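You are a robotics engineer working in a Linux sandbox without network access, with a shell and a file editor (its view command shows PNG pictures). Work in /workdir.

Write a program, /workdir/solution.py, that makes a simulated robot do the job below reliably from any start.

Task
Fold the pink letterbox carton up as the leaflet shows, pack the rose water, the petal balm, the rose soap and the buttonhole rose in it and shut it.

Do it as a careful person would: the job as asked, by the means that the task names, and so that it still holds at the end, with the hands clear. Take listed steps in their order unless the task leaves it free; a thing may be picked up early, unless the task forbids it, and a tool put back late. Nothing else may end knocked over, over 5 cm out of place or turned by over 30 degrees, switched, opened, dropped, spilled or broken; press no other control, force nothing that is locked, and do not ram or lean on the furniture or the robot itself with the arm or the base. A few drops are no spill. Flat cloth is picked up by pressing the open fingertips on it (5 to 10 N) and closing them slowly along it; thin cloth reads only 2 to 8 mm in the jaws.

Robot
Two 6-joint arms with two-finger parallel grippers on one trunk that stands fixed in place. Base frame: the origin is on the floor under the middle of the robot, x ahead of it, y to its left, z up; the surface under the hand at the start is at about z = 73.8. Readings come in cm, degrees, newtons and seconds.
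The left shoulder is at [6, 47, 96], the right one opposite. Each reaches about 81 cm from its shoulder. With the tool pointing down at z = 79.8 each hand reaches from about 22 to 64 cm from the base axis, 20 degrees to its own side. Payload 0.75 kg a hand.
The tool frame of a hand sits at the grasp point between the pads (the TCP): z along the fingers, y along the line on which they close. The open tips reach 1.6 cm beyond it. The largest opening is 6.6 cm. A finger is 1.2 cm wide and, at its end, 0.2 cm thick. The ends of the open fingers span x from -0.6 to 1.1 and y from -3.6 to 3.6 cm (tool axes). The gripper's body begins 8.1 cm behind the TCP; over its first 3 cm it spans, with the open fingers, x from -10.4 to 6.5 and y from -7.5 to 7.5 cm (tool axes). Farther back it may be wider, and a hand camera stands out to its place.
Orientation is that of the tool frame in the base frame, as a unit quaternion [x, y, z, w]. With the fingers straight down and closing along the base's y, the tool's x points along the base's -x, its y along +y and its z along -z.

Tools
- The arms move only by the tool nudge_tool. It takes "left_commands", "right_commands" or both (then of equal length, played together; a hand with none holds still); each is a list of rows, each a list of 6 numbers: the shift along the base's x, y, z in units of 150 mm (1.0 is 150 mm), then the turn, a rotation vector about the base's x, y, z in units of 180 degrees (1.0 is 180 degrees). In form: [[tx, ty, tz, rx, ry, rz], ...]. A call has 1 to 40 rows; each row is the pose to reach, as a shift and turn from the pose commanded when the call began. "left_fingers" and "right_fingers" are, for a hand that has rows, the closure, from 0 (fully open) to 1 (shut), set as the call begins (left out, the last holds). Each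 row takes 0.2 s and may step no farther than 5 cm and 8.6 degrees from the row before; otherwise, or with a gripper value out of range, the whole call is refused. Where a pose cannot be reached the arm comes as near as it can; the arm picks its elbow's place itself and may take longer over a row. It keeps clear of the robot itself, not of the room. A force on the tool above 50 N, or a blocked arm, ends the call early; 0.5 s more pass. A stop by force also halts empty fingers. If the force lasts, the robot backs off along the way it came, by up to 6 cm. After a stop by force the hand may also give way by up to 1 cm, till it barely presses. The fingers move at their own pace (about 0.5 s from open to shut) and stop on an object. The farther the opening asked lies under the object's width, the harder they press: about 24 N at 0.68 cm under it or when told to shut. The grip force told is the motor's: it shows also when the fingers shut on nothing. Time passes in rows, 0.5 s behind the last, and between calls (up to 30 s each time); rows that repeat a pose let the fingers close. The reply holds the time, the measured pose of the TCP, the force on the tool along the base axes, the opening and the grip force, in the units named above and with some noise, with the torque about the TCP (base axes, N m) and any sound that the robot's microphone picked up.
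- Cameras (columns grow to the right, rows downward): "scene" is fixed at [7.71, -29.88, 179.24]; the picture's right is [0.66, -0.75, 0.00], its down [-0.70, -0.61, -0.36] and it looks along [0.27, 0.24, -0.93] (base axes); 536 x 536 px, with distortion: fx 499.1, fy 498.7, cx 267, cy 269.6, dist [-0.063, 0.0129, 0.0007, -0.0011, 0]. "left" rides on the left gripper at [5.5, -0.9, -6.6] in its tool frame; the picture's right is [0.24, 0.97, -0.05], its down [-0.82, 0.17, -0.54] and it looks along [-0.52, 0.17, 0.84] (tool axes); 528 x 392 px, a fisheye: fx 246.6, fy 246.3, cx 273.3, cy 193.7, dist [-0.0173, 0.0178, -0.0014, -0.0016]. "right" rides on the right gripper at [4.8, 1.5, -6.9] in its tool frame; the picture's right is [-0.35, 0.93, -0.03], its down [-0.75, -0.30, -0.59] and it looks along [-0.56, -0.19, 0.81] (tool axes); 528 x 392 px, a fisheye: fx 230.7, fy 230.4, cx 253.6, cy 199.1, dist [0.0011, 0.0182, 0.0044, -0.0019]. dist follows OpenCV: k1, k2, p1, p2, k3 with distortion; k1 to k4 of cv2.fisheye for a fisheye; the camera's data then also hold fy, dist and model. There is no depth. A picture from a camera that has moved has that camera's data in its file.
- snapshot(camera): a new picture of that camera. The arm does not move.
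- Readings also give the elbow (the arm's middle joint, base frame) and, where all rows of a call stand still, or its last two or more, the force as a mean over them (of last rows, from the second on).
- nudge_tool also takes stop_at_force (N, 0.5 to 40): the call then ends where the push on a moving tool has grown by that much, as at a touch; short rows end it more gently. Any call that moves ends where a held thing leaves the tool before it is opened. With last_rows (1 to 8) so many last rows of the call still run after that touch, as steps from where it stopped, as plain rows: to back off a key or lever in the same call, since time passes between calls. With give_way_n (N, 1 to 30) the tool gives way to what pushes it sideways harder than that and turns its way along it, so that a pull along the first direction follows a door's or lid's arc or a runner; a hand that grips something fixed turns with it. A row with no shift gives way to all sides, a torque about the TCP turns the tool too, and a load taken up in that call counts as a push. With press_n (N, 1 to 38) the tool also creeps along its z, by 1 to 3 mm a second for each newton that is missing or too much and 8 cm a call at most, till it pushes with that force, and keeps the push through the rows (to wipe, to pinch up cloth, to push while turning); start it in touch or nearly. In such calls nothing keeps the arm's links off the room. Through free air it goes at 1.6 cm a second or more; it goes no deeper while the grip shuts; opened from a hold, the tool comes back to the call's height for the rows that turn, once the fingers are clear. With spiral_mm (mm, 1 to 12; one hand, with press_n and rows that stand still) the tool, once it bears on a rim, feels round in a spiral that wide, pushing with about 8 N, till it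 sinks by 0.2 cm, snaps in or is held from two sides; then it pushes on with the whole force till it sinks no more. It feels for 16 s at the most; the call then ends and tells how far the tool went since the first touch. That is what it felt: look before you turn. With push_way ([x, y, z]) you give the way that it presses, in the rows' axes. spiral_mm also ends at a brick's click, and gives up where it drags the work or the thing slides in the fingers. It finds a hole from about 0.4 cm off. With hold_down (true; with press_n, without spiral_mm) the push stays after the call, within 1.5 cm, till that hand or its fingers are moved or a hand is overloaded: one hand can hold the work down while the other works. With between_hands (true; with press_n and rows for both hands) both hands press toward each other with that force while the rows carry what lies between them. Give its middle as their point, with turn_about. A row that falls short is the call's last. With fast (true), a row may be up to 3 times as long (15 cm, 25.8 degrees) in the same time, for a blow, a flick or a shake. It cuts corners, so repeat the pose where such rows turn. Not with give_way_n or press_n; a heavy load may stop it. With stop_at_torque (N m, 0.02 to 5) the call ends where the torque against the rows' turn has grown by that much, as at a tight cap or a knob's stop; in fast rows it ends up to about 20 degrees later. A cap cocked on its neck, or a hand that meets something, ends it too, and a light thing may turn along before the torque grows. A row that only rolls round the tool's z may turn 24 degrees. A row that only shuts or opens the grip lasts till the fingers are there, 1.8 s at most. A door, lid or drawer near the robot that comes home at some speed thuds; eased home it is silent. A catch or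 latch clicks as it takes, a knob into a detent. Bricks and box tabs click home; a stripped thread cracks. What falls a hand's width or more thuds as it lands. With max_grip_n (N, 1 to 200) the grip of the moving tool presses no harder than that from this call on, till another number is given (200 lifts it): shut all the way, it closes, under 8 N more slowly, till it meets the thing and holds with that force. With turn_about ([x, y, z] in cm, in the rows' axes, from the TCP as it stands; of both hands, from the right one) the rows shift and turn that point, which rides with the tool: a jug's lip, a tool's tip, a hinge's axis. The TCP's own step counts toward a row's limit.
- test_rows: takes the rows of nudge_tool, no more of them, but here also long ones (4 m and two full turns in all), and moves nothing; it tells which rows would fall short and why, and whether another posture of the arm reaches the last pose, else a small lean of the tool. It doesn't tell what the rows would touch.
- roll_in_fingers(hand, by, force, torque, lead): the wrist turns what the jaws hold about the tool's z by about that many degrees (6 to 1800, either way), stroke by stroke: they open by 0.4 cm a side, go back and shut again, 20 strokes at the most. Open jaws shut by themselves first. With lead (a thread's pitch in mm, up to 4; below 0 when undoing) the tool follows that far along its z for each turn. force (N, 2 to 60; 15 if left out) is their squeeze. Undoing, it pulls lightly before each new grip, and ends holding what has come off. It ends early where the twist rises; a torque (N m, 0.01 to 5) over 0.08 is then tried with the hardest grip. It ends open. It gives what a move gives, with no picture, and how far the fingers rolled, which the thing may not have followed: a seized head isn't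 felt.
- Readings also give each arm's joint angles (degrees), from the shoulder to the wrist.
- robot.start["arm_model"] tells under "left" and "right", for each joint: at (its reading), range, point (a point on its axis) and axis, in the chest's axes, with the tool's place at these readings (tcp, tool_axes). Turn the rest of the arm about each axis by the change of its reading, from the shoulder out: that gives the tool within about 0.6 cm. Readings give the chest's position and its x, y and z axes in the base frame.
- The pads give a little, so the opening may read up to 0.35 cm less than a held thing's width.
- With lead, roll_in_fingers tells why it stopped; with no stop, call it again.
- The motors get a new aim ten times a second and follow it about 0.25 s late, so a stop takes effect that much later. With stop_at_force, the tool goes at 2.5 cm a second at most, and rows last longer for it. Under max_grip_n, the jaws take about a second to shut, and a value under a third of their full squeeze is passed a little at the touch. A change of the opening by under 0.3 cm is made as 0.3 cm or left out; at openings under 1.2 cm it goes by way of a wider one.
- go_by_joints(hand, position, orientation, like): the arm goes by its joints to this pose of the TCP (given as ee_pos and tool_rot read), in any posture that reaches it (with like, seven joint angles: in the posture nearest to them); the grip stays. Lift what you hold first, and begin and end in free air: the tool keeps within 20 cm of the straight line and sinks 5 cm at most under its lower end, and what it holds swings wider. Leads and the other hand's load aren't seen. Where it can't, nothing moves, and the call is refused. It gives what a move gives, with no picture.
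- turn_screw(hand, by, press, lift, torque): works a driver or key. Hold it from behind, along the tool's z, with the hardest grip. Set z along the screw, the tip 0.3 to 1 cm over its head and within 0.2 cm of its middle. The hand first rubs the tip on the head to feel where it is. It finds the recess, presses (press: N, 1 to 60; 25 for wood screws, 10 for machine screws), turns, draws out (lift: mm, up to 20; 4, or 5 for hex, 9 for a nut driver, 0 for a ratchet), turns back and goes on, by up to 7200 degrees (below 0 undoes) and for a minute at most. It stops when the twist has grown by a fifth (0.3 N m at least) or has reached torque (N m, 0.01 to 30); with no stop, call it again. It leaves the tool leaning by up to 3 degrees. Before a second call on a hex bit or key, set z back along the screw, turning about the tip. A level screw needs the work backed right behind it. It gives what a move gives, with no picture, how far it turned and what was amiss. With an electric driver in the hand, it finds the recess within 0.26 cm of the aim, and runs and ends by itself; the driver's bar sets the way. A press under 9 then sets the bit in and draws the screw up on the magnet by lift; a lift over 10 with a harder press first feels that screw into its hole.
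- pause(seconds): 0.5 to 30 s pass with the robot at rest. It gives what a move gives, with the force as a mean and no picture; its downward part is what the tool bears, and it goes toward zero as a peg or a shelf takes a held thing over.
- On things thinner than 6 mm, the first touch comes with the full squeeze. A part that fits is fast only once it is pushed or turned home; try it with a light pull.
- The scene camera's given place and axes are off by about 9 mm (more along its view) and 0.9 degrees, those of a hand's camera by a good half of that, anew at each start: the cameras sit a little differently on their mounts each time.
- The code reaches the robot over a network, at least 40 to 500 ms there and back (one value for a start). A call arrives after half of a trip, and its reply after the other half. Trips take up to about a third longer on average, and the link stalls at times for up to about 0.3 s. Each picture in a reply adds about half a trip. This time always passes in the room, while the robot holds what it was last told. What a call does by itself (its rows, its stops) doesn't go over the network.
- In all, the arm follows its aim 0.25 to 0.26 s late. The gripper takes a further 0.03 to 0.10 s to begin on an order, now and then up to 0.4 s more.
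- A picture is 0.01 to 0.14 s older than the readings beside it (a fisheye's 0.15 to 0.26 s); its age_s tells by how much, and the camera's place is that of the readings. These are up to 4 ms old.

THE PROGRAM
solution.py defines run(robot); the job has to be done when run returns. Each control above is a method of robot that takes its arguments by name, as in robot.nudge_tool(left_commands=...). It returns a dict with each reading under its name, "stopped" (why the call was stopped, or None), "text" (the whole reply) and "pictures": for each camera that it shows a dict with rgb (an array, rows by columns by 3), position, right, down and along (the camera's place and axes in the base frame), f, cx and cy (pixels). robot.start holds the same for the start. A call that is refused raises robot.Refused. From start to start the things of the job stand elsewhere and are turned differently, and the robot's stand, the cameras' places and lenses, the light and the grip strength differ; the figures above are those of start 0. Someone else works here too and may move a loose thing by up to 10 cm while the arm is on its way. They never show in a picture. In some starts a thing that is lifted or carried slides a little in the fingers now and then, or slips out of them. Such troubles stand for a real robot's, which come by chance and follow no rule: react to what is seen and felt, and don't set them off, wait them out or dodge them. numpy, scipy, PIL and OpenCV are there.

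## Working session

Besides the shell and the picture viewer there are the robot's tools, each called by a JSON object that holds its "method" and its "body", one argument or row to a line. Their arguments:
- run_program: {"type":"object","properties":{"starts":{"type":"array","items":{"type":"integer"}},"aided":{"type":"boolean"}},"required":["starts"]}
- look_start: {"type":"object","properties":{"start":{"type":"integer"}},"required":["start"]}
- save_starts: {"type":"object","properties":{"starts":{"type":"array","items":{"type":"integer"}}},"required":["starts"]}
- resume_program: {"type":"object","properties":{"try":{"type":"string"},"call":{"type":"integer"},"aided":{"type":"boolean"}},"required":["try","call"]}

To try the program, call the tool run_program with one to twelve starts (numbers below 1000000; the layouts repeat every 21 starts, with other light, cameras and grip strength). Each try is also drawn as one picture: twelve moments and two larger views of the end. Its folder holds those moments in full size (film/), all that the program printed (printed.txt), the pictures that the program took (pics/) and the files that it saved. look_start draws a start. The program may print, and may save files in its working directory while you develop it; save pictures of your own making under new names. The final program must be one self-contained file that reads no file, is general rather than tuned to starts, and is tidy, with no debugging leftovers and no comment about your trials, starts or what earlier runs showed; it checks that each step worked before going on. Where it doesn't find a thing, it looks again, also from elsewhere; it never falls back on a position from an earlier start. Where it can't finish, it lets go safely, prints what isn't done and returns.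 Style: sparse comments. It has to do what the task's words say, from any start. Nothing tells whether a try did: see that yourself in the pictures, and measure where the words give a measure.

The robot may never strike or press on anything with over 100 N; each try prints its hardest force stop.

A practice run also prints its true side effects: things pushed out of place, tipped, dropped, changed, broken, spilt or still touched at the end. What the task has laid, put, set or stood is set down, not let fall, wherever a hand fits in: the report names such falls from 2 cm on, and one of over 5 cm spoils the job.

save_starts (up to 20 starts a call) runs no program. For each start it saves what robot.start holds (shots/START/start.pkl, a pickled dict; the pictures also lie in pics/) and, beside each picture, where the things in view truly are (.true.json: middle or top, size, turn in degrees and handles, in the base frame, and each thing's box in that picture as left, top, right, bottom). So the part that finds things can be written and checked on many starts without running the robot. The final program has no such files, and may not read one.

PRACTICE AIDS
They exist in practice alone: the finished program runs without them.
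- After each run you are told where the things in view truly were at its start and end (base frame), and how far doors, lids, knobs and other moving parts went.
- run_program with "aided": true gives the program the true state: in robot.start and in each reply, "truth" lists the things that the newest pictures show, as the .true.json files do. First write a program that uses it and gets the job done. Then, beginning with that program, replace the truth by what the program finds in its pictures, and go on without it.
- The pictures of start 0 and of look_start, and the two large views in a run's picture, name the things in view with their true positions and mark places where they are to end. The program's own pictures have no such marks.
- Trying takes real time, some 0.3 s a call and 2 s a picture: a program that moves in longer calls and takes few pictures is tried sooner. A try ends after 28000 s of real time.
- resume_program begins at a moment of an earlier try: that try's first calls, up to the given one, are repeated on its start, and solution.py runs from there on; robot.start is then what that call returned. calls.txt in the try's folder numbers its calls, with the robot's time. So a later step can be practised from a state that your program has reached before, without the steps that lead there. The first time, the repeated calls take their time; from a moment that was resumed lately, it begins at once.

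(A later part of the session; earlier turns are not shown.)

```bash
cd /workdir && ls && wc -l src/*.py dev/*.py && cat build.sh t.sh n.sh
```

```text
__pycache__
build.sh
dev
dry.sh
n.sh
pics
runs
shots
solution.py
src
start0
t.sh
v
   170 src/a_geometry.py
   103 src/b_carton.py
    68 src/c_blank.py
   209 src/d_arms.py
    94 src/e_calibrate.py
   128 src/f_track.py
    95 src/g_gifts.py
    86 src/g_grips.py
   204 src/h_job.py
   284 src/i_fold.py
   210 src/j_pack.py
    72 src/k_shut.py
    37 src/l_run.py
    78 dev/aid.py
    27 dev/base0.py
    75 dev/base1.py
   103 dev/devtail.py
     5 dev/ed.py
    25 dev/evg.py
    41 dev/evs.py
    27 dev/evt.py
     9 dev/exp.py
    38 dev/exp_side.py
    48 dev/feas.py
    13 dev/feas2.py
    53 dev/fit1.py
    25 dev/kincal.py
    28 dev/lib.py
    50 dev/model1.py
    14 dev/q.py
     8 dev/sg.py
    15 dev/show.py
    43 dev/simp.py
   234 dev/steps.py
   234 dev/steps_073.py
    34 dev/util.py
    14 dev/vc.py
    13 dev/vg.py
     9 dev/vl.py
    10 dev/vp.py
    11 dev/vz.py
  3044 total
#!/bin/bash
cd /workdir; cat src/*.py dev/devtail.py dev/aid.py dev/exp.py > solution.py; python3 -m py_compile solution.py
#!/bin/bash
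# t.sh RUN [grep pattern]
for d in /workdir/runs/$1*; do echo "== $(basename $d)"; grep -vE "WHY|left hand\): the force" $d/trace.txt | grep -E "${2:-.}" | cut -c1-${3:-150}; done
#!/bin/bash
# notable lines of a run
for d in /workdir/runs/$1*; do echo "== $(basename $d) $(grep -oE '^[0-9]+s [a-z ]+' $d/trace.txt | cut -d' ' -f2,4 | uniq -c | awk '$1>2 || ($1==2 && $2!~/fold|bend|crease|lock/) {printf "%sx%s ",$1,$2}')"; python3 - $d/trace.txt "${2:-150}" <<'P'
import sys,re,collections
L=[l.rstrip() for l in open(sys.argv[1])]; w=int(sys.argv[2]); prev=None; seen=set()
for i,l in enumerate(L):
    if l.startswith('CHECKPOINT'): continue
    step=re.match(r'\d+s ',l); nxt=L[i+1] if i+1<len(L) else ''
    if l.startswith(('  level','  side','cal ')) or 'click' in l: continue
    if l.startswith('  GIFT ERR'):
        k=re.sub(r'[-\d. ]+','',l)[:30]
        if k in seen: continue
        seen.add(k); l=l.replace('array','').replace('  ',' ')
    if step and not re.search(r'ERR \[|tilt',l) and not re.match(r'[a-z]',L[i-1]): continue
    m=re.match(r'  \[\d+\].*err \[(.*)\]',l)
    if m and max(abs(float(x)) for x in m[1].split())<0.6: continue
    print(l[:w])
P
done
```

```bash
cd /workdir && cat src/a_geometry.py src/b_carton.py src/d_arms.py
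```

```text
"""Folds the letterbox carton, packs the four gifts in it and shuts it."""
import re
from functools import lru_cache

import cv2
import numpy as np
from numpy.lib.stride_tricks import sliding_window_view
from scipy.optimize import least_squares
from scipy.spatial.transform import Rotation

HANDS = ('left', 'right')
SIDE = {'left': 1, 'right': -1}
REACH = 59.2
OPEN = 6.6


class Missed(Exception):
    """An attempt at a step went wrong."""


class Failed(Exception):
    """The job cannot be finished."""


# ---------------------------------------------------------------- geometry

def vec(*values):
    return np.array(values, float)


X, Y, UP = np.eye(3)


def unit(v):
    v = np.asarray(v, float)
    return v / np.linalg.norm(v)


def sin(deg):
    return np.sin(np.radians(deg))


def cos(deg):
    return np.cos(np.radians(deg))


def wrap(deg):
    return (deg + 180) % 360 - 180


def heading(v):
    return np.degrees(np.arctan2(v[1], v[0]))


def rot(axis, deg):
    x, y, z = axis
    K = np.array([[0, -z, y], [z, 0, -x], [-y, x, 0]]) / np.sqrt(x * x + y * y + z * z)
    return np.eye(3) + sin(deg) * K + (1 - cos(deg)) * K @ K


def turn(rotvec):
    return Rotation.from_rotvec(rotvec, degrees=True).as_matrix()


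def turn_of(R):
    return Rotation.from_matrix(R).as_rotvec(degrees=True)


def frame(z, x):
    z = unit(z)
    x = unit(x - z * (x @ z))
    return np.column_stack([x, np.cross(z, x), z])


def lean(way, deg):
    """Direction that points down, tipped by deg toward a level way."""
    return unit([way[0], way[1], 0]) * sin(deg) - UP * cos(deg)


def between(a, b, t):
    return a[0] + (b[0] - a[0]) * t, turn(turn_of(b[1] @ a[1].T) * t) @ a[1]


DOWN = frame(-UP, -X)


def shoulder(hand):
    return vec(6, 47 * SIDE[hand], 96)


def stretch(hand, p, R):
    return np.linalg.norm(p - 19.97 * R[:, 2] - shoulder(hand))


def joints(hand, p, R):
    w = p - 19.97 * R[:, 2] - shoulder(hand)
    a, b, d = 30.585, 30.0, np.clip(np.linalg.norm(w), 1, 60.58)
    crank = np.arctan2(5.955, 30)
    waist = heading(w)
    lift = np.degrees(np.arctan2(np.hypot(w[0], w[1]), w[2]) - np.arccos((a * a + d * d - b * b) / (2 * a * d)) - crank)
    bend = np.degrees(np.pi - np.arccos((a * a + b * b - d * d) / (2 * a * b)) + crank)
    M = (rot(UP, waist) @ rot(Y, lift + bend)).T @ R
    return vec(waist, lift, bend, heading(M[:, 2]), np.degrees(np.arccos(np.clip(M[2, 2], -1, 1))), heading([-M[2, 0], M[2, 1]]))


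def arm_chain(hand, q):
    """Elbow, wrist, TCP and tool axes at the joint angles q."""
    upper = rot(UP, q[0]) @ rot(Y, q[1])
    fore = upper @ rot(Y, q[2])
    R = fore @ rot(UP, q[3]) @ rot(Y, q[4]) @ rot(UP, q[5])
    elbow = shoulder(hand) + upper @ vec(5.955, 0, 30)
    wrist = elbow + 30 * fore[:, 2]
    return elbow, wrist, wrist + 19.97 * R[:, 2], R


# ---------------------------------------------------------------- cameras

class View:
    """A picture together with its camera."""

    def __init__(self, picture):
        self.rgb = np.asarray(picture['rgb'], np.float32)
        self.p = vec(*picture['position'])
        self.R = Rotation.from_matrix(np.column_stack([picture[k] for k in ('right', 'down', 'along')])).as_matrix()
        self.f = vec(picture['f'], picture.get('fy', picture['f']))
        self.c = vec(picture['cx'], picture['cy'])
        self.fisheye = picture.get('model') == 'fisheye'
        self.dist = np.r_[picture.get('dist', []), np.zeros(5)]

    def moved(self, shift, rotvec, about):
        other = View.__new__(View)
        other.__dict__.update(self.__dict__)
        R = turn(rotvec)
        other.p, other.R = R @ (self.p - about) + about + shift, R @ self.R
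        return other

    def _lens(self, c):
        d = self.dist
        if self.fisheye:
            r = np.hypot(c[..., 0], c[..., 1]) + 1e-9
            t = np.minimum(np.arctan2(r, c[..., 2]), 1.6)
            return c[..., :2] * (t * (1 + t ** 2 * (d[0] + t ** 2 * (d[1] + t ** 2 * (d[2] + t ** 2 * d[3])))) / r)[..., None]
        depth = np.maximum(c[..., 2], 1e-3)
        a, b = c[..., 0] / depth, c[..., 1] / depth
        r2 = np.minimum(a * a + b * b, 2.0)
        k = 1 + r2 * (d[0] + r2 * (d[1] + r2 * d[4]))
        return np.stack([a * k + 2 * d[2] * a * b + d[3] * (r2 + 2 * a * a), b * k + d[2] * (r2 + 2 * b * b) + 2 * d[3] * a * b], -1)

    def project(self, points):
        return self._lens((points - self.p) @ self.R) * self.f + self.c

    def rays(self, pixels):
        goal = (np.asarray(pixels, float) - self.c) / self.f
        m = goal.copy()
        for _ in range(8):
            r = np.linalg.norm(m, axis=-1, keepdims=True) + 1e-9
            c = np.concatenate([m * np.sin(r) / r, np.cos(r)] if self.fisheye else [m, np.ones_like(r)], -1)
            m = m + goal - self._lens(c)
        return (c / np.linalg.norm(c, axis=-1, keepdims=True)) @ self.R.T

    def on_level(self, pixels, z):
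        d = self.rays(pixels)
        return self.p + d * ((z - self.p[2]) / np.minimum(d[..., 2:], -1e-3))


def sample(image, pixels, outside=0, nearest=False):
    uv = np.asarray(pixels, np.float32)
    return cv2.remap(image, uv[..., 0], uv[..., 1], cv2.INTER_NEAREST if nearest else cv2.INTER_LINEAR, borderValue=outside)


# ---------------------------------------------------------------- the carton
# Carton frame: origin under the middle of its bottom, +Y toward the lid, Z up. '+' and '-' name the two X sides.

HALF = 0.14


def blank_panels():
    """name: (parent, point on its crease, crease axis, outline), as the blank lies flat."""
    def both(half):
        return half + [(-x, y) for x, y in half[::-1]]

    panels = {
        'bottom': (None, (0, 0), (1, 0), both([(10.15, -8.15), (10.15, 8.15)])),
        'front': ('bottom', (0, -8.15), (-1, 0), both([(10.2, -13.5), (10.2, -8.15)])),
        'top': ('front', (0, -13.5), (-1, 0), both([(9.9, -14.2), (9.9, -13.5)])),
        'inner': ('top', (0, -14.2), (-1, 0),
                  both([(3.9, -19.3), (4.1, -19.6), (7.1, -19.6), (7.3, -19.3), (9.55, -19.3), (9.9, -14.2)])),
        'back': ('bottom', (0, 8.15), (1, 0), both([(10.2, 8.15), (10.2, 13.45)])),
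        'lid': ('back', (0, 13.45), (1, 0), both([(9.7, 13.45), (9.7, 28.7)])),
        'flap': ('lid', (0, 28.7), (1, 0), both([(9.2, 28.7), (8.0, 33.2)]))}
    paired = {
        'side': ('bottom', (10.15, 0), (0, -1), [(10.15, -7.8), (15.45, -7.8), (15.45, 7.8), (10.15, 7.8)]),
        'front ear': ('side', (0, -7.8), (-1, 0), [(10.5, -7.8), (10.5, -13.8), (14.25, -13.8), (15.15, -11.85), (15.15, -7.8)]),
        'back ear': ('side', (0, 7.8), (1, 0), [(15.3, 7.8), (15.3, 11.85), (14.3, 13.8), (10.5, 13.8), (10.5, 7.8)]),
        'wing': ('lid', (9.7, 0), (0, -1), [(9.7, 13.95), (11.0, 14.6), (12.6, 16.2), (14.2, 18.9), (14.2, 26.3), (9.7, 28.0)])}
    for s, sign in ((1, '+'), (-1, '-')):
        for name, (parent, at, axis, outline) in paired.items():
            panels[name + sign] = (parent + sign * (parent == 'side'), (s * at[0], at[1]), (axis[0], s * axis[1]),
                                   [(s * x, y) for x, y in outline][::s])
    return panels


PANELS = blank_panels()
NAMES = list(PANELS)
OUTLINES = [np.array(panel[3], np.float32) for panel in PANELS.values()]


def edge_samples(step=0.5):
    """Points along the outlines and slots: panel number, place, outward normal and the panel beyond, if any."""
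    slots = [(0, np.array([(c - 1.8, -7.8), (c - 1.8, -7.35), (c + 1.8, -7.35), (c + 1.8, -7.8)])) for c in (5.6, -5.6)]
    rows = []
    for k, (panel, loop) in enumerate(list(enumerate(OUTLINES)) + slots):
        for a, b in zip(loop, np.roll(loop, -1, 0)):
            n = max(1, int(np.linalg.norm(b - a) / step))
            out = unit([b[1] - a[1], a[0] - b[0]])
            for t in (np.arange(n) + 0.5) / n:
                p = a + (b - a) * t
                beyond = tuple(map(float, p + 0.03 * out))
                others = [i for i, o in enumerate(OUTLINES) if k < len(OUTLINES) and cv2.pointPolygonTest(o, beyond, False) > 0]
                rows.append([panel, *p, 0, *out, 0, max(others, default=-1)])
    rows = np.array(rows)
    return rows[:, 0].astype(int), rows[:, 1:4], rows[:, 4:7], rows[:, 7].astype(int)


EDGE_PANEL, EDGE_AT, EDGE_OUT, EDGE_BEYOND = edge_samples()
EDGE_CREASE = EDGE_BEYOND >= 0


class Carton:
    """Where the carton stands and how far each crease is folded."""

    def __init__(self, origin, yaw, angles=None):
        self.origin, self.yaw, self.R = vec(*origin), yaw, rot(UP, yaw)
        self.angles = {name: 0.0 for name in NAMES[1:]} | (angles or {})
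        self.poses = {'bottom': (self.origin + HALF * UP, self.R)}
        for name in NAMES[1:]:
            parent, at, axis, _ = PANELS[name]
            (t, R), fold, o = self.poses[parent], rot((*axis, 0), self.angles[name]), vec(*at, 0)
            self.poses[name] = (t + R @ (o - fold @ o), R @ fold)

    def folded(self, angles):
        return Carton(self.origin, self.yaw, self.angles | angles)

    def apart(self, other):
        """How far this pose lies from another, at the front or the back wall."""
        return max(np.linalg.norm(self.at(0, y, 0) - other.at(0, y, 0)) for y in (-8, 8))

    def at(self, x, y, z):
        return self.origin + self.R @ vec(x, y, z)

    def way(self, x, y, z=0):
        return self.R @ vec(x, y, z)

    def local(self, points):
        return (points - self.origin) @ self.R

    def to_base(self, p, R):
        return self.at(*p), self.R @ R

    def to_local(self, p, R):
        return self.local(p), self.R.T @ R

    def on(self, name, x, y, z=0):
        t, R = self.poses[name]
        return t + R @ vec(x, y, z)

    def edges(self):
        """Edge samples in the base frame: place, outward normal and the panel's normal."""
        t = np.array([self.poses[n][0] for n in NAMES])[EDGE_PANEL]
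        R = np.array([self.poses[n][1] for n in NAMES])[EDGE_PANEL]
        return t + np.einsum('nij,nj->ni', R, EDGE_AT), np.einsum('nij,nj->ni', R, EDGE_OUT), R[:, :, 2]


# ---------------------------------------------------------------- the arms

STIFFNESS = vec(147, 265, 300, 75, 117, 40)
TIP = vec(0.27, 0, 1.6)


def tip_at(point, R, side=0.0, push=(0, 0, 0)):
    """Waypoint that puts the fingertips' middle, or a point that far to its side, on a point."""
    return point - R @ (TIP + side * Y), R, vec(*push)


class Arm:
    """One arm: its calibration and the state of the friction compensation. Poses are true poses of the TCP."""

    def __init__(self, hand, reply):
        self.hand = hand
        self.offsets, self.shift, self.mount = np.zeros(6), np.zeros(3), np.zeros(6)
        self.band = vec(0.16, 1.25, 0.45, 0.15, 0.25, 0.35)
        self.sag = vec(0, 1.45, 0.4, 0, 0, 0)
        self.force, self.grips = np.zeros(3), False
        self.going, self.bias = np.zeros(6), np.zeros(6)
        self.read(reply)
        self.sent = (self.raw[0], DOWN if np.linalg.norm(turn_of(self.raw[1] @ DOWN.T)) < 5 else self.raw[1])
        self.aim = self.pose

    def read(self, reply):
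        self.raw = vec(*reply[self.hand + '_ee_pos']), Rotation.from_quat(reply[self.hand + '_tool_rot']).as_matrix()
        self.q = joints(self.hand, *self.raw)
        self.opening, self.squeeze = reply[self.hand + '_opening'], reply[self.hand + '_finger_force']
        self.load = reply[self.hand + '_ft_force'][2]

    def halt(self, sent=None):
        """Take note that a move has ended early; after a stop the robot commands what keeps the arm in its place."""
        self.sent = sent or arm_chain(self.hand, self.q - self.sag)[2:]
        self.aim, self.force, self.bias, self.going = self.pose, np.zeros(3), np.zeros(6), np.zeros(6)

    @property
    def pose(self):
        _, _, p, R = arm_chain(self.hand, self.q + self.offsets)
        return p + self.shift, R

    @property
    def lag(self):
        return self.pose[0] - self.aim[0]

    def joints_for(self, pose):
        return joints(self.hand, pose[0] - self.shift, pose[1]) - self.offsets

    def give(self, q, force):
        """How far the joints yield when the fingertips push with a force."""
        at = arm_chain(self.hand, q)[2]
        levers = np.array([arm_chain(self.hand, q + 0.1 * e)[2] - at for e in np.eye(6)]) / np.radians(0.1) / 100
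        return np.degrees(levers @ force / STIFFNESS)

    def command(self, pose, force):
        """The pose to send so that the soft, sticky joints go on to the given one and push there with the force."""
        q = self.joints_for(pose)
        self.going = np.clip(self.going + wrap(q - self.joints_for(self.aim)) / 0.12, -1, 1)
        self.aim, self.force = pose, force
        lead = self.band * self.going - self.sag + self.bias + (self.give(q, force) if force.any() else 0)
        return arm_chain(self.hand, q + lead)[2:]

    def route(self, goal, height):
        """Poses that rise to a height, cross over while the wrist turns within its range, and come down on the goal."""
        self.bias = np.zeros(6)
        ends = [(np.r_[p[:2], max(p[2], height)], R) for p, R in (self.aim, goal[:2])]
        a, b = (self.joints_for(pose) for pose in ends)
        poses = ends[:1]
        for t in np.linspace(0, 1, 2 + int(abs(b - a).max() / 24))[1:-1]:
            p, q = ends[0][0] + (ends[1][0] - ends[0][0]) * t, a + (b - a) * t
            for _ in range(4):
                R = arm_chain(self.hand, q + self.offsets)[3]
                q[:3] = (q[:3] + self.joints_for((p, R))[:3]) / 2
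            poses.append((p, R))
        return poses + [ends[1], goal]

    def tip(self, side=0.0):
        p, R = self.pose
        return p + R @ (TIP + side * Y)

    def true_view(self, view):
        """The hand camera's picture with its calibrated place."""
        (p0, R0), (p, R) = self.raw, self.pose
        return view.moved(p + R @ self.mount[:3] - p0, turn_of(R @ turn(self.mount[3:]) @ R0.T), p0)


class Rig:
    """Moves the arms and takes pictures."""

    def __init__(self, robot):
        self.robot = robot
        self.arms = {hand: Arm(hand, robot.start) for hand in HANDS}
        self.scene, self.heard = None, ''

    def call(self, name, **arguments):
        try:
            reply = getattr(self.robot, name)(**arguments)
        except self.robot.Refused as why:
            raise Missed(f'{name} was refused: {why}') from why
        self.heard += str(reply.get('heard', ''))
        if 'left_ee_pos' in reply:
            for arm in self.arms.values():
                arm.read(reply)
        return reply

    def go(self, hand, pose):
        """Go by the joints, which also makes the commanded pose known again; tells whether the robot would."""
        arm = self.arms[hand]
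        q = arm.joints_for(pose)
        p, R = arm_chain(hand, q)[2:]
        posture = np.insert(q * [-SIDE[hand], 1, 1, -SIDE[hand], 1, -SIDE[hand]], 2, 0)
        try:
            reply = self.call('go_by_joints', hand=hand, position=p.tolist(), orientation=Rotation.from_matrix(R).as_quat().tolist(),
                              like=posture.tolist())
        except Missed:
            return False
        arm.halt()
        if not reply['stopped']:
            arm.sent, arm.aim = (p, R), pose
        return not reply['stopped']

    def picture(self, camera):
        return View(self.call('snapshot', camera=camera)['pictures'][camera])

    def view(self, camera):
        """A new picture, with the camera in its calibrated place."""
        view = self.picture(camera)
        if camera in HANDS:
            return self.arms[camera].true_view(view)
        view.p, view.R = self.scene.p, self.scene.R
        return view

    def move(self, paths, step=2.5, rest=0, fingers=None, **options):
        """Take the hands along their waypoints (place, axes and perhaps a push), together; tells why it was stopped, if it was."""
        paths = {hand: path if isinstance(path, list) else [path] for hand, path in paths.items()}
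        wanted = {hand: [] for hand in paths}
        for k in range(max(map(len, paths.values())) + rest):
            legs = {hand: ((*self.arms[hand].aim, self.arms[hand].force), (*path[min(k, len(path) - 1)], np.zeros(3)))
                    for hand, path in paths.items()}
            n = max(1, *(int(np.ceil(max(np.linalg.norm(b[0] - a[0]) / step, np.linalg.norm(turn_of(b[1] @ a[1].T)) / 6,
                                         np.linalg.norm(b[2] - a[2]) / 7))) for a, b in legs.values()))
            for hand, (a, b) in legs.items():
                wanted[hand] += [self.arms[hand].command(between(a, b, t), a[2] + (b[2] - a[2]) * t) for t in np.arange(1, n + 1) / n]
        for hand, closure in (fingers or {}).items():
            options[hand + '_fingers'], self.arms[hand].grips = float(closure), False
        return self.send(wanted, **options)

    def send(self, wanted, **options):
        rows = {hand: [self.arms[hand].sent] for hand in wanted}
        for poses in zip(*wanted.values()):
            legs = {hand: (rows[hand][-1], within_reach(hand, pose)) for hand, pose in zip(wanted, poses)}
            n = max(1, *(int(np.ceil(max(np.linalg.norm(b[0] - a[0]) / 4.8, np.linalg.norm(turn_of(b[1] @ a[1].T)) / 8.2)))
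                         for a, b in legs.values()))
            for hand, (a, b) in legs.items():
                rows[hand] += [between(a, b, (i + 1) / n) for i in range(n)]
        done, total = 0, len(rows[hand]) - 1
        while done < total:
            n = min(40, total - done)
            while any(np.linalg.norm(turn_of(R @ r[done][1].T)) > 100 for r in rows.values() for _, R in r[done:done + n + 1]):
                n -= 1
            for hand, r in rows.items():
                p0, R0 = r[done]
                options[hand + '_commands'] = [np.r_[(p - p0) / 15, turn_of(R @ R0.T) / 180].tolist() for p, R in r[done + 1:done + n + 1]]
            reply = self.call('nudge_tool', **options)
            for hand, r in rows.items():
                self.arms[hand].sent = r[done + n]
            lost = re.search(r'row (\d+) \((\w+) hand\): the held thing left', reply['stopped'] or '')
            if lost and not self.arms[lost[2]].grips:
                return self.resume({hand: r[done + min(int(lost[1]), n):] for hand, r in rows.items()}, **options)
            if reply['stopped']:
                for arm in self.arms.values():
                    arm.halt()
                return reply['stopped']
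            short = re.search(r'\(row (\d+): (.*?); short by ([\d.]+) cm', ' '.join(str(v) for k, v in reply.items() if 'out of reach' in k))
            if short:
                for hand, r in rows.items():
                    a, b = r[done + int(short[1]) - 1], r[done + int(short[1])]
                    missing = float(short[3]) * any(k.startswith(hand + ' hand out') for k in reply)
                    self.arms[hand].halt(between(b, a, min(1, missing / (np.linalg.norm(b[0] - a[0]) + 1e-6))))
                return short[2]
            done += n
        return None

    def resume(self, rest, **options):
        """Go on after a stop that came only because card sprang away from between the jaws."""
        wanted = {hand: rest.get(hand, [arm.sent] * max(map(len, rest.values()))) for hand, arm in self.arms.items()}
        for arm in self.arms.values():
            arm.sent = arm_chain(arm.hand, arm.q - arm.sag)[2:]
        return self.send(wanted, **options)

    def settle(self, *hands, within=0.2, tries=3, most=3.0):
        """Correct the commands until the hands stand where they were aimed; tells whether they do."""
        for attempt in range(tries + 1):
            off = [self.arms[h] for h in hands if np.linalg.norm(self.arms[h].lag) > within]
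            if not off or attempt == tries:
                return not off
            for arm in off:
                error = wrap(arm.joints_for((arm.aim[0], arm.pose[1]) if attempt else arm.aim) - arm.q)
                arm.going = np.where(abs(error) > 0.1, np.sign(error), arm.going)
                arm.bias = np.clip(arm.bias + 0.9 * error, -most, most)
            self.move({arm.hand: arm.aim for arm in off})


def within_reach(hand, pose, reach=REACH):
    p, R = pose
    wrist = p - 19.97 * R[:, 2] - shoulder(hand)
    return p - wrist * max(0.0, 1 - reach / np.linalg.norm(wrist)), R
```

```bash
cd /workdir && cat src/c_blank.py src/e_calibrate.py src/f_track.py
```

```text
# ---------------------------------------------------------------- finding the flat blank

def robot_mask(view):
    """Where the picture shows the black robot or nothing."""
    red = cv2.blur(view.rgb[..., 0], (3, 3))
    dark = (red < 0.3 * np.percentile(red, 97)).astype(np.uint8)
    size = 11 if view.fisheye else 5
    return cv2.dilate(cv2.morphologyEx(dark, cv2.MORPH_OPEN, np.ones((size, size))), np.ones((size - 2, size - 2)))


def find_blank(view, table):
    """Coarse pose of the blank, by matching its outline with a top view of the table."""
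    xs, ys = np.arange(-10, 100, 0.5), np.arange(-85, 85, 0.5)
    ground = np.stack([*np.meshgrid(xs, ys), np.full((len(ys), len(xs)), table)], -1)
    pixels = view.project(ground)
    top = np.log(sample(cv2.GaussianBlur(view.rgb, (0, 0), 1), pixels) + 12)
    seen = cv2.erode(1 - sample(robot_mask(view), pixels, 1, True), np.ones((7, 7)))
    tone = cv2.GaussianBlur(top @ np.float32([1, -2, 1.6]), (0, 0), 1)
    slope = np.dstack([cv2.Sobel(tone, cv2.CV_32F, 1, 0), cv2.Sobel(tone, cv2.CV_32F, 0, 1)])
    slope *= (seen / np.maximum(np.linalg.norm(slope, axis=2), 0.6))[..., None]
    best = (-1, None)
    for yaw in range(0, 360, 2):
        R = rot(UP, yaw)
        cell = np.round(2 * EDGE_AT[~EDGE_CREASE] @ R.T).astype(int) + 72
        pattern = np.zeros((145, 145, 2), np.float32)
        np.add.at(pattern, (cell[:, 1], cell[:, 0]), -(EDGE_OUT[~EDGE_CREASE] @ R.T)[:, :2])
        _, score, _, (i, j) = cv2.minMaxLoc(cv2.matchTemplate(slope, pattern, cv2.TM_CCORR) / len(cell))
        if score > best[0]:
            best = (score, Carton((xs[i + 72], ys[j + 72], table), yaw))
    return best


def fit_camera(view, carton, about, start=np.zeros(6), spans=(30, 30, 20, 12, 8, 5, 3, 3)):
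    """Shift and turn of the camera that lay the flat blank's outline on the picture, its information and its support."""
    tone = cv2.GaussianBlur(view.rgb @ np.float32([0.3, 0, 0.7]), (0, 0), 0.7)
    mask = robot_mask(view)
    P, N, _ = (a[~EDGE_CREASE] for a in carton.edges())
    prior = np.diag(np.repeat([1.5, 4.0], 3) ** -2.0)
    x = start.copy()
    for span in spans:
        cam = view.moved(x[:3], x[3:], about)
        Q = P + UP * HALF * np.where(((cam.p - P) * N).sum(1) > 0, -1, 1)[:, None]
        uv = cam.project(Q)
        n = (cam.project(Q + 0.05 * np.cross(UP, N)) - uv)[:, ::-1] * [1, -1]
        n /= np.linalg.norm(n, axis=1, keepdims=True) + 1e-9
        n *= np.sign(((cam.project(Q + 0.05 * N) - uv) * n).sum(1))[:, None]
        s = np.arange(-span - 1, span + 1.01, 0.5)
        line = uv[:, None] + s[:, None] * n[:, None]
        profile, hidden = sample(tone, line), sample(mask, line, 1, True) > 0
        drop = (profile[:, :-4] - profile[:, 4:]) * ~(hidden[:, :-4] | hidden[:, 4:])
        k = (drop * np.exp(-0.5 * (s[2:-2] / span) ** 2)).argmax(1).clip(1, len(s) - 6)
        a, b, c = (drop[np.arange(len(k)), k + j] for j in (-1, 0, 1))
        found = uv + n * (s[k + 2] + 0.5 * np.clip(0.5 * (a - c) / np.minimum(a - 2 * b + c, -1e-3), -1, 1))[:, None]
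        ok = b > 0.07 * np.percentile(tone, 97)

        def miss(x):
            return ((view.moved(x[:3], x[3:], about).project(Q[ok]) - found[ok]) * n[ok]).sum(1)

        for _ in range(3):
            r = miss(x)
            J = np.stack([(miss(x + 1e-3 * e) - r) / 1e-3 for e in np.eye(6)], 1)
            w = 1 / (max(0.6, span / 5) ** 2 + r * r)
            information = J.T @ (J * w[:, None]) + prior
            x = x - np.linalg.solve(information, J.T @ (w * r) + prior @ x)
    visible = ~hidden[:, len(s) // 2]
    return x, information, (abs(miss(x)) < 1.5).sum() / max(visible.sum(), 100)


# ---------------------------------------------------------------- calibration

def hand_axes(hand, p, z, roll=0):
    """Tool axes with the fingers along z; at roll 0 the hand camera is on the shoulder's side."""
    return frame(z, rot(UP, roll) @ ((shoulder(hand) - p) * [1, 1, 0]))


def parked(hand, x=30, y=45):
    return vec(x, y * SIDE[hand], 106), DOWN


def survey_poses(hand, carton):
    middle = carton.at(0, 6, 0)
    middle[1] = SIDE[hand] * min(SIDE[hand] * middle[1], 6)
    for ahead, aside, height, out, across, roll in (
            (-2, 10, 22, 10, 0, 0), (-8, 10, 13, -10, 20, 60), (2, 8, 12, 15, 25, 110), (-6, -4, 12, 38, 5, 70),
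            (4, 0, 13, 40, -15, 10), (-8, -2, 11, 30, -25, -50), (0, 6, 12, 25, -20, -110), (2, 16, 13, -5, -15, -70),
            (-8, 6, 10, 20, 15, -40), (-4, 12, 9, 5, -25, 30)):
        p = middle + vec(ahead, aside * SIDE[hand], height)
        p[0] = max(p[0], 32)
        way = unit((p - shoulder(hand)) * [1, 1, 0])
        choices = [hand_axes(hand, p, rot(way, across * SIDE[hand]) @ lean(way, out - less), roll * SIDE[hand]) for less in range(0, 50, 5)]
        R = next((R for R in choices if joints(hand, p, R)[4] > 22), choices[-1])
        yield p - way * max(0, stretch(hand, p, R) - 57), R


def solve_calibration(rig, blank, sights):
    """Fit both arms' offsets, their cameras' mounts and the blank's place to the camera poses seen against the blank."""
    def apply(x):
        for k, arm in enumerate(rig.arms.values()):
            arm.offsets, arm.shift, arm.mount = np.split(x[4 + 15 * k:19 + 15 * k], [6, 9])
        return Carton(blank.origin + x[:3], blank.yaw + x[3])

    def misses(x):
        carton, rows = apply(x), []
        for hand, q, tool_p, tool_R, weight in sights:
            arm = rig.arms[hand]
            _, _, p, R = arm_chain(hand, q + arm.offsets)
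            shift = p + arm.shift + R @ arm.mount[:3] - carton.at(*tool_p)
            rows.append(weight @ np.r_[shift, turn_of(R @ turn(arm.mount[3:]) @ (carton.R @ tool_R).T)])
        return np.r_[np.concatenate(rows), x / spread]

    spread = np.r_[[5] * 4, ([0.5, 0.5, 0.5, 3, 3, 3] + [0.4] * 3 + [0.7] * 3 + [0.5] * 3) * 2]
    fit = least_squares(misses, np.zeros(34), loss='soft_l1')
    DEV['calfit'] = fit.x, np.linalg.norm(fit.fun[:-34].reshape(-1, 6), axis=1)  # dev
    return apply(fit.x)


def survey(rig, scene, blank):
    """Calibrate the arms and all three cameras against the blank; gives its place."""
    for arm in rig.arms.values():
        arm.offsets, arm.shift, arm.mount = np.zeros(6), np.zeros(3), np.zeros(6)
    x, _, _ = fit_camera(scene, blank, blank.origin, spans=(8, 8, 5, 3, 3))
    scene = scene.moved(x[:3], x[3:], blank.origin)
    sights, carton = [], blank
    for hand, arm in rig.arms.items():
        for k, pose in enumerate(survey_poses(hand, blank)):
            if rig.move({hand: arm.route(pose, 0)[1:]}, step=4):
                rig.go(hand, pose)
            view = rig.picture(hand)
            guess = arm.true_view(view)
            R = guess.R @ view.R.T
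            start = np.r_[guess.p - R @ (view.p - arm.raw[0]) - arm.raw[0], turn_of(R)]
            x, information, support = fit_camera(view, carton, arm.raw[0], start)
            for nudge in np.r_[np.eye(6)[:2], -np.eye(6)[:2]] * 2.5:
                if support < 0.7:
                    x, information, support = max((x, information, support), fit_camera(view, carton, arm.raw[0], start + nudge),
                                                  key=lambda fit: fit[2])
            DEV.setdefault('cal', []).append((hand, view, arm.raw, arm.sent, arm.going.copy(), x, support, arm.opening))  # dev
            if support > 0.6:
                weight = np.linalg.cholesky(np.linalg.inv(np.linalg.inv(information) + np.diag(np.repeat([0.06, 0.15], 3) ** 2))).T
                sights.append((hand, arm.q, carton.local(arm.raw[0] + x[:3]), carton.R.T @ turn(x[3:]) @ arm.raw[1], weight))
            if sights and k in (0, 2, 5, 9):
                carton = solve_calibration(rig, blank, sights)
        if rig.move({hand: arm.route(parked(hand), 0)}, step=4):
            rig.go(hand, parked(hand))
    rig.scene = scene.moved(carton.origin - blank.origin, UP * (carton.yaw - blank.yaw), blank.origin)
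    return carton


def calibrate(rig):
    """Find the blank and survey it; begin anew, with the arms elsewhere, if it is hidden or has been moved meanwhile."""
    for aside in (45, 60, 32, 45):
        for hand in HANDS:
            rig.go(hand, parked(hand, 30, aside))
        scene = rig.picture('scene')
        score, blank = find_blank(scene, 74.2)
        if score > 0.25:
            carton = survey(rig, scene, blank)
            if carton.apart(track([rig.view('scene')], [1], carton, [{}], 10)) < 0.4:
                return carton
    raise Failed('the flat carton is not to be seen lying still')


# ---------------------------------------------------------------- following the carton as it is folded

def panel_map():
    """Which panel covers each square millimetre of the blank."""
    image = np.full((560, 330), -1, np.int32)
    for k, outline in enumerate(OUTLINES):
        cv2.fillPoly(image, [np.round(10 * outline + [165, 210]).astype(np.int32)], k)
    return image


PANEL_MAP = panel_map()
LIMITS = {('front',): (0, 90), ('top',): (0, 90), ('inner',): (0, 120), ('top', 'inner'): (0, 180), ('back',): (0, 89),
          ('back', 'lid'): (0, 181), ('side+',): (0, 110), ('side-',): (0, 110)}


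class Sight:
    """The edges in a picture, as fields of doubled directions: a fine and a coarse one."""

    def __init__(self, view):
        self.view = view
        tone = cv2.GaussianBlur(np.log(view.rgb + 20), (0, 0), 0.8) @ np.float32([[0.33, 2, 0], [0.33, -2, -2], [0.33, 0, 2]])
        a, b = cv2.Sobel(tone, -1, 1, 0), cv2.Sobel(tone, -1, 0, 1)
        clear = 1 - robot_mask(view).astype(np.float32)
        field = np.dstack([(b * b - a * a).sum(2), -2 * (a * b).sum(2), (a * a + b * b).sum(2)])
        field *= (clear / (cv2.GaussianBlur(field[..., 2], (0, 0), 2) + 0.05))[..., None]
        self.fields = [np.dstack([size * (cv2.GaussianBlur(field, (0, 0), size) - cv2.GaussianBlur(field, (0, 0), 3 * size + 2)), clear])
                       for size in ((1.6, 4) if view.fisheye else (1, 1.6))]

    def edges(self, carton):
        """The carton's edges that the camera should see: their places, and what the fields count for there."""
        eye = self.view.p
        P, out, normal = carton.edges()
        t, R = (np.float32(part) for part in zip(*carton.poses.values()))
        start, along = np.float32((eye - t)[:, None] @ R), np.cross(normal, out)
        facing = np.sign(start[:, 0, 2])
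        cut = ~EDGE_CREASE & (((eye - P) * out).sum(1) > 0)
        brow = EDGE_CREASE & (facing[EDGE_PANEL] != facing[EDGE_BEYOND])
        bent = EDGE_CREASE & ((normal * R[EDGE_BEYOND, :, 2]).sum(1) < 0.75)
        aside = np.cross(along, eye - P)
        face = HALF * facing[EDGE_PANEL, None] * np.where(brow[:, None], aside / np.linalg.norm(aside, axis=1, keepdims=True), normal)
        k, P = np.r_[np.arange(len(P)), np.flatnonzero(cut)], np.vstack([P + face, (P - face)[cut]])
        rays = np.float32(P - eye) @ R
        reach = -start[..., 2] / (rays[..., 2] + 1e-9)
        met = sample(PANEL_MAP, 10 * (start[..., :2] + reach[..., None] * rays[..., :2]) + np.float32([165, 210]), -1, True)
        hidden = (met == np.arange(len(t))[:, None]) & (met != EDGE_PANEL[k]) & (reach > 0) & (reach < 1 - 0.2 / np.linalg.norm(P - eye, axis=1))
        k, P = k[~hidden.any(0)], P[~hidden.any(0)]
        pixels = self.view.project(P)
        u, v = 10 * (self.view.project(P + 0.05 * along[k]) - pixels).T
        length, strength = np.hypot(u, v) + 1e-9, np.select([brow, bent, EDGE_CREASE, cut], [0.5, 0.35, 0.1, 0.7], 1)[k]
        weight = strength * np.minimum(1, length / 4) / self.crowding(pixels, strength * np.minimum(length, 6))
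        return P, np.column_stack([(u * u - v * v) / length ** 2, 2 * u * v / length ** 2, 0.5 * cut[k], -0.2 * ~EDGE_CREASE[k]]) * weight[:, None]

    def crowding(self, pixels, lengths):
        """How many of the model's edges fall on the same line of the picture."""
        size = 2.5 if self.view.fisheye else 1.5
        cells = np.clip(pixels / size, -5, 400)
        cells -= cells.min(0, initial=400) // 1 - 3
        image = np.zeros(cells.max(0, initial=0).astype(int)[::-1] + 5, np.float32)
        np.add.at(image, tuple(np.round(cells).astype(int).T[::-1]), lengths * 2.5 / size)
        return np.maximum(1, sample(cv2.GaussianBlur(image, (5, 5), 1), np.vstack([cells, (0, 0)])[None])[0, :-1])

    def support(self, carton, coarse=0, offset=0):
        P, weights = self.edges(carton)
        return (sample(self.fields[coarse], self.view.project(P)[None] + offset) * weights).sum() if len(P) else 0.0

    def agreement(self, carton):
        """The support as a share of what the edges in clear view could give."""
        P, weights = self.edges(carton)
        fields = sample(self.fields[0], self.view.project(P)[None])[0]
        return (fields * weights)[:, :2].sum() / (np.hypot(*weights.T[:2]) @ fields[:, 3] + 5)

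    def search(self, carton, reach):
        """The place within that reach where the carton fits the picture best."""
        steps = np.arange(-reach, reach + 0.1, 0.5)
        shifts = np.stack(np.meshgrid(steps, steps, 0), -1).reshape(-1, 1, 3)
        best = (-np.inf, carton)
        for twist in 1.5 * np.arange(-2 * reach, 2 * reach + 1):
            P, weights = (part[::3] for part in self.edges(Carton(carton.origin, carton.yaw + twist, carton.angles)))
            scores = (sample(self.fields[1], self.view.project(P + shifts)) * weights).sum((1, 2))
            if scores.max() > best[0]:
                best = scores.max(), Carton(carton.origin + shifts[scores.argmax(), 0], carton.yaw + twist, carton.angles)
        return best[1]


def track(views, trust, before, outcomes, moved):
    """The carton as the pictures show it. It may have moved that far; the outcomes list likely angles of the creases just worked."""
    def state(c):
        return vec(*c.origin[:2], c.yaw, *c.angles.values(), *np.zeros(6))

    def shape(x):
        return Carton((*x[:2], before.origin[2]), x[2], dict(zip(NAMES[1:], x[3:])))

    def score(x, coarse=1):
        carton = shape(x)
        odd = 0.05 * np.minimum(abs(x - new), abs(x - old) + 15).sum() + 1.5 * (x[-6:] ** 2) @ [3, 3, 1, 1, 1, 1]
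        for names, (low, high) in LIMITS.items():
            angle = sum(carton.angles[name] for name in names)
            odd += 10 * max(0, low - angle, angle - high)
        return sum(w * sight.support(carton, coarse, offset) for w, sight, offset in zip(trust, sights, x[-6:].reshape(3, 2))) - odd

    def ways(name):
        """Steps that turn a panel with, and without, the one that hangs on it."""
        children = [axis[child] for child in worked if PANELS[child][0] == name and PANELS[child][2] == PANELS[name][2]]
        return [axis[name] * {'back': 1.5, 'lid': 1.5, 'front': 2.5}.get(name, 4)] + [4 * (axis[name] - child) for child in children]

    def climb(x, steps, coarse):
        best = score(x, coarse)
        for step in steps:
            for way in (step, -step):
                while (value := score(x + way, coarse)) > best:
                    x, best = x + way, value
        return x

    sights, worked = [Sight(view) for view in views], [name for name in NAMES if name in outcomes[0]]
    old, new = state(before), state(before.folded(outcomes[0]))
    steps = np.eye(len(old))
    axis = dict(zip(NAMES[1:], steps[3:]))
    place, bends, fits = [0.25 * steps[0], 0.25 * steps[1], 0.8 * steps[2]], [step for name in worked for step in ways(name)], []
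    for x in [state(before.folded(outcomes[0] | outcome)) for outcome in outcomes] + [old] * bool(worked):
        x = max((climb(start, place, 1) for start in (x, state(sights[0].search(shape(x), moved)))), key=score)
        fits.append(climb(x, 2 * (bends + place), 1))
        for name in worked:
            now, ends = x @ axis[name], (old @ axis[name], new @ axis[name])
            x = max([x] + [x + axis[name] * (a - now) for a in np.arange(min(ends) - 12, max(ends) + 25, 3) if abs(a - now) < 50], key=score)
        fits.append(climb(x, 2 * (bends + place), 1))
    return shape(climb(max(fits, key=score), [step / n for n in (2, 4) for step in [*place, *2 * steps[-6:], *bends, *place]], 0))
```

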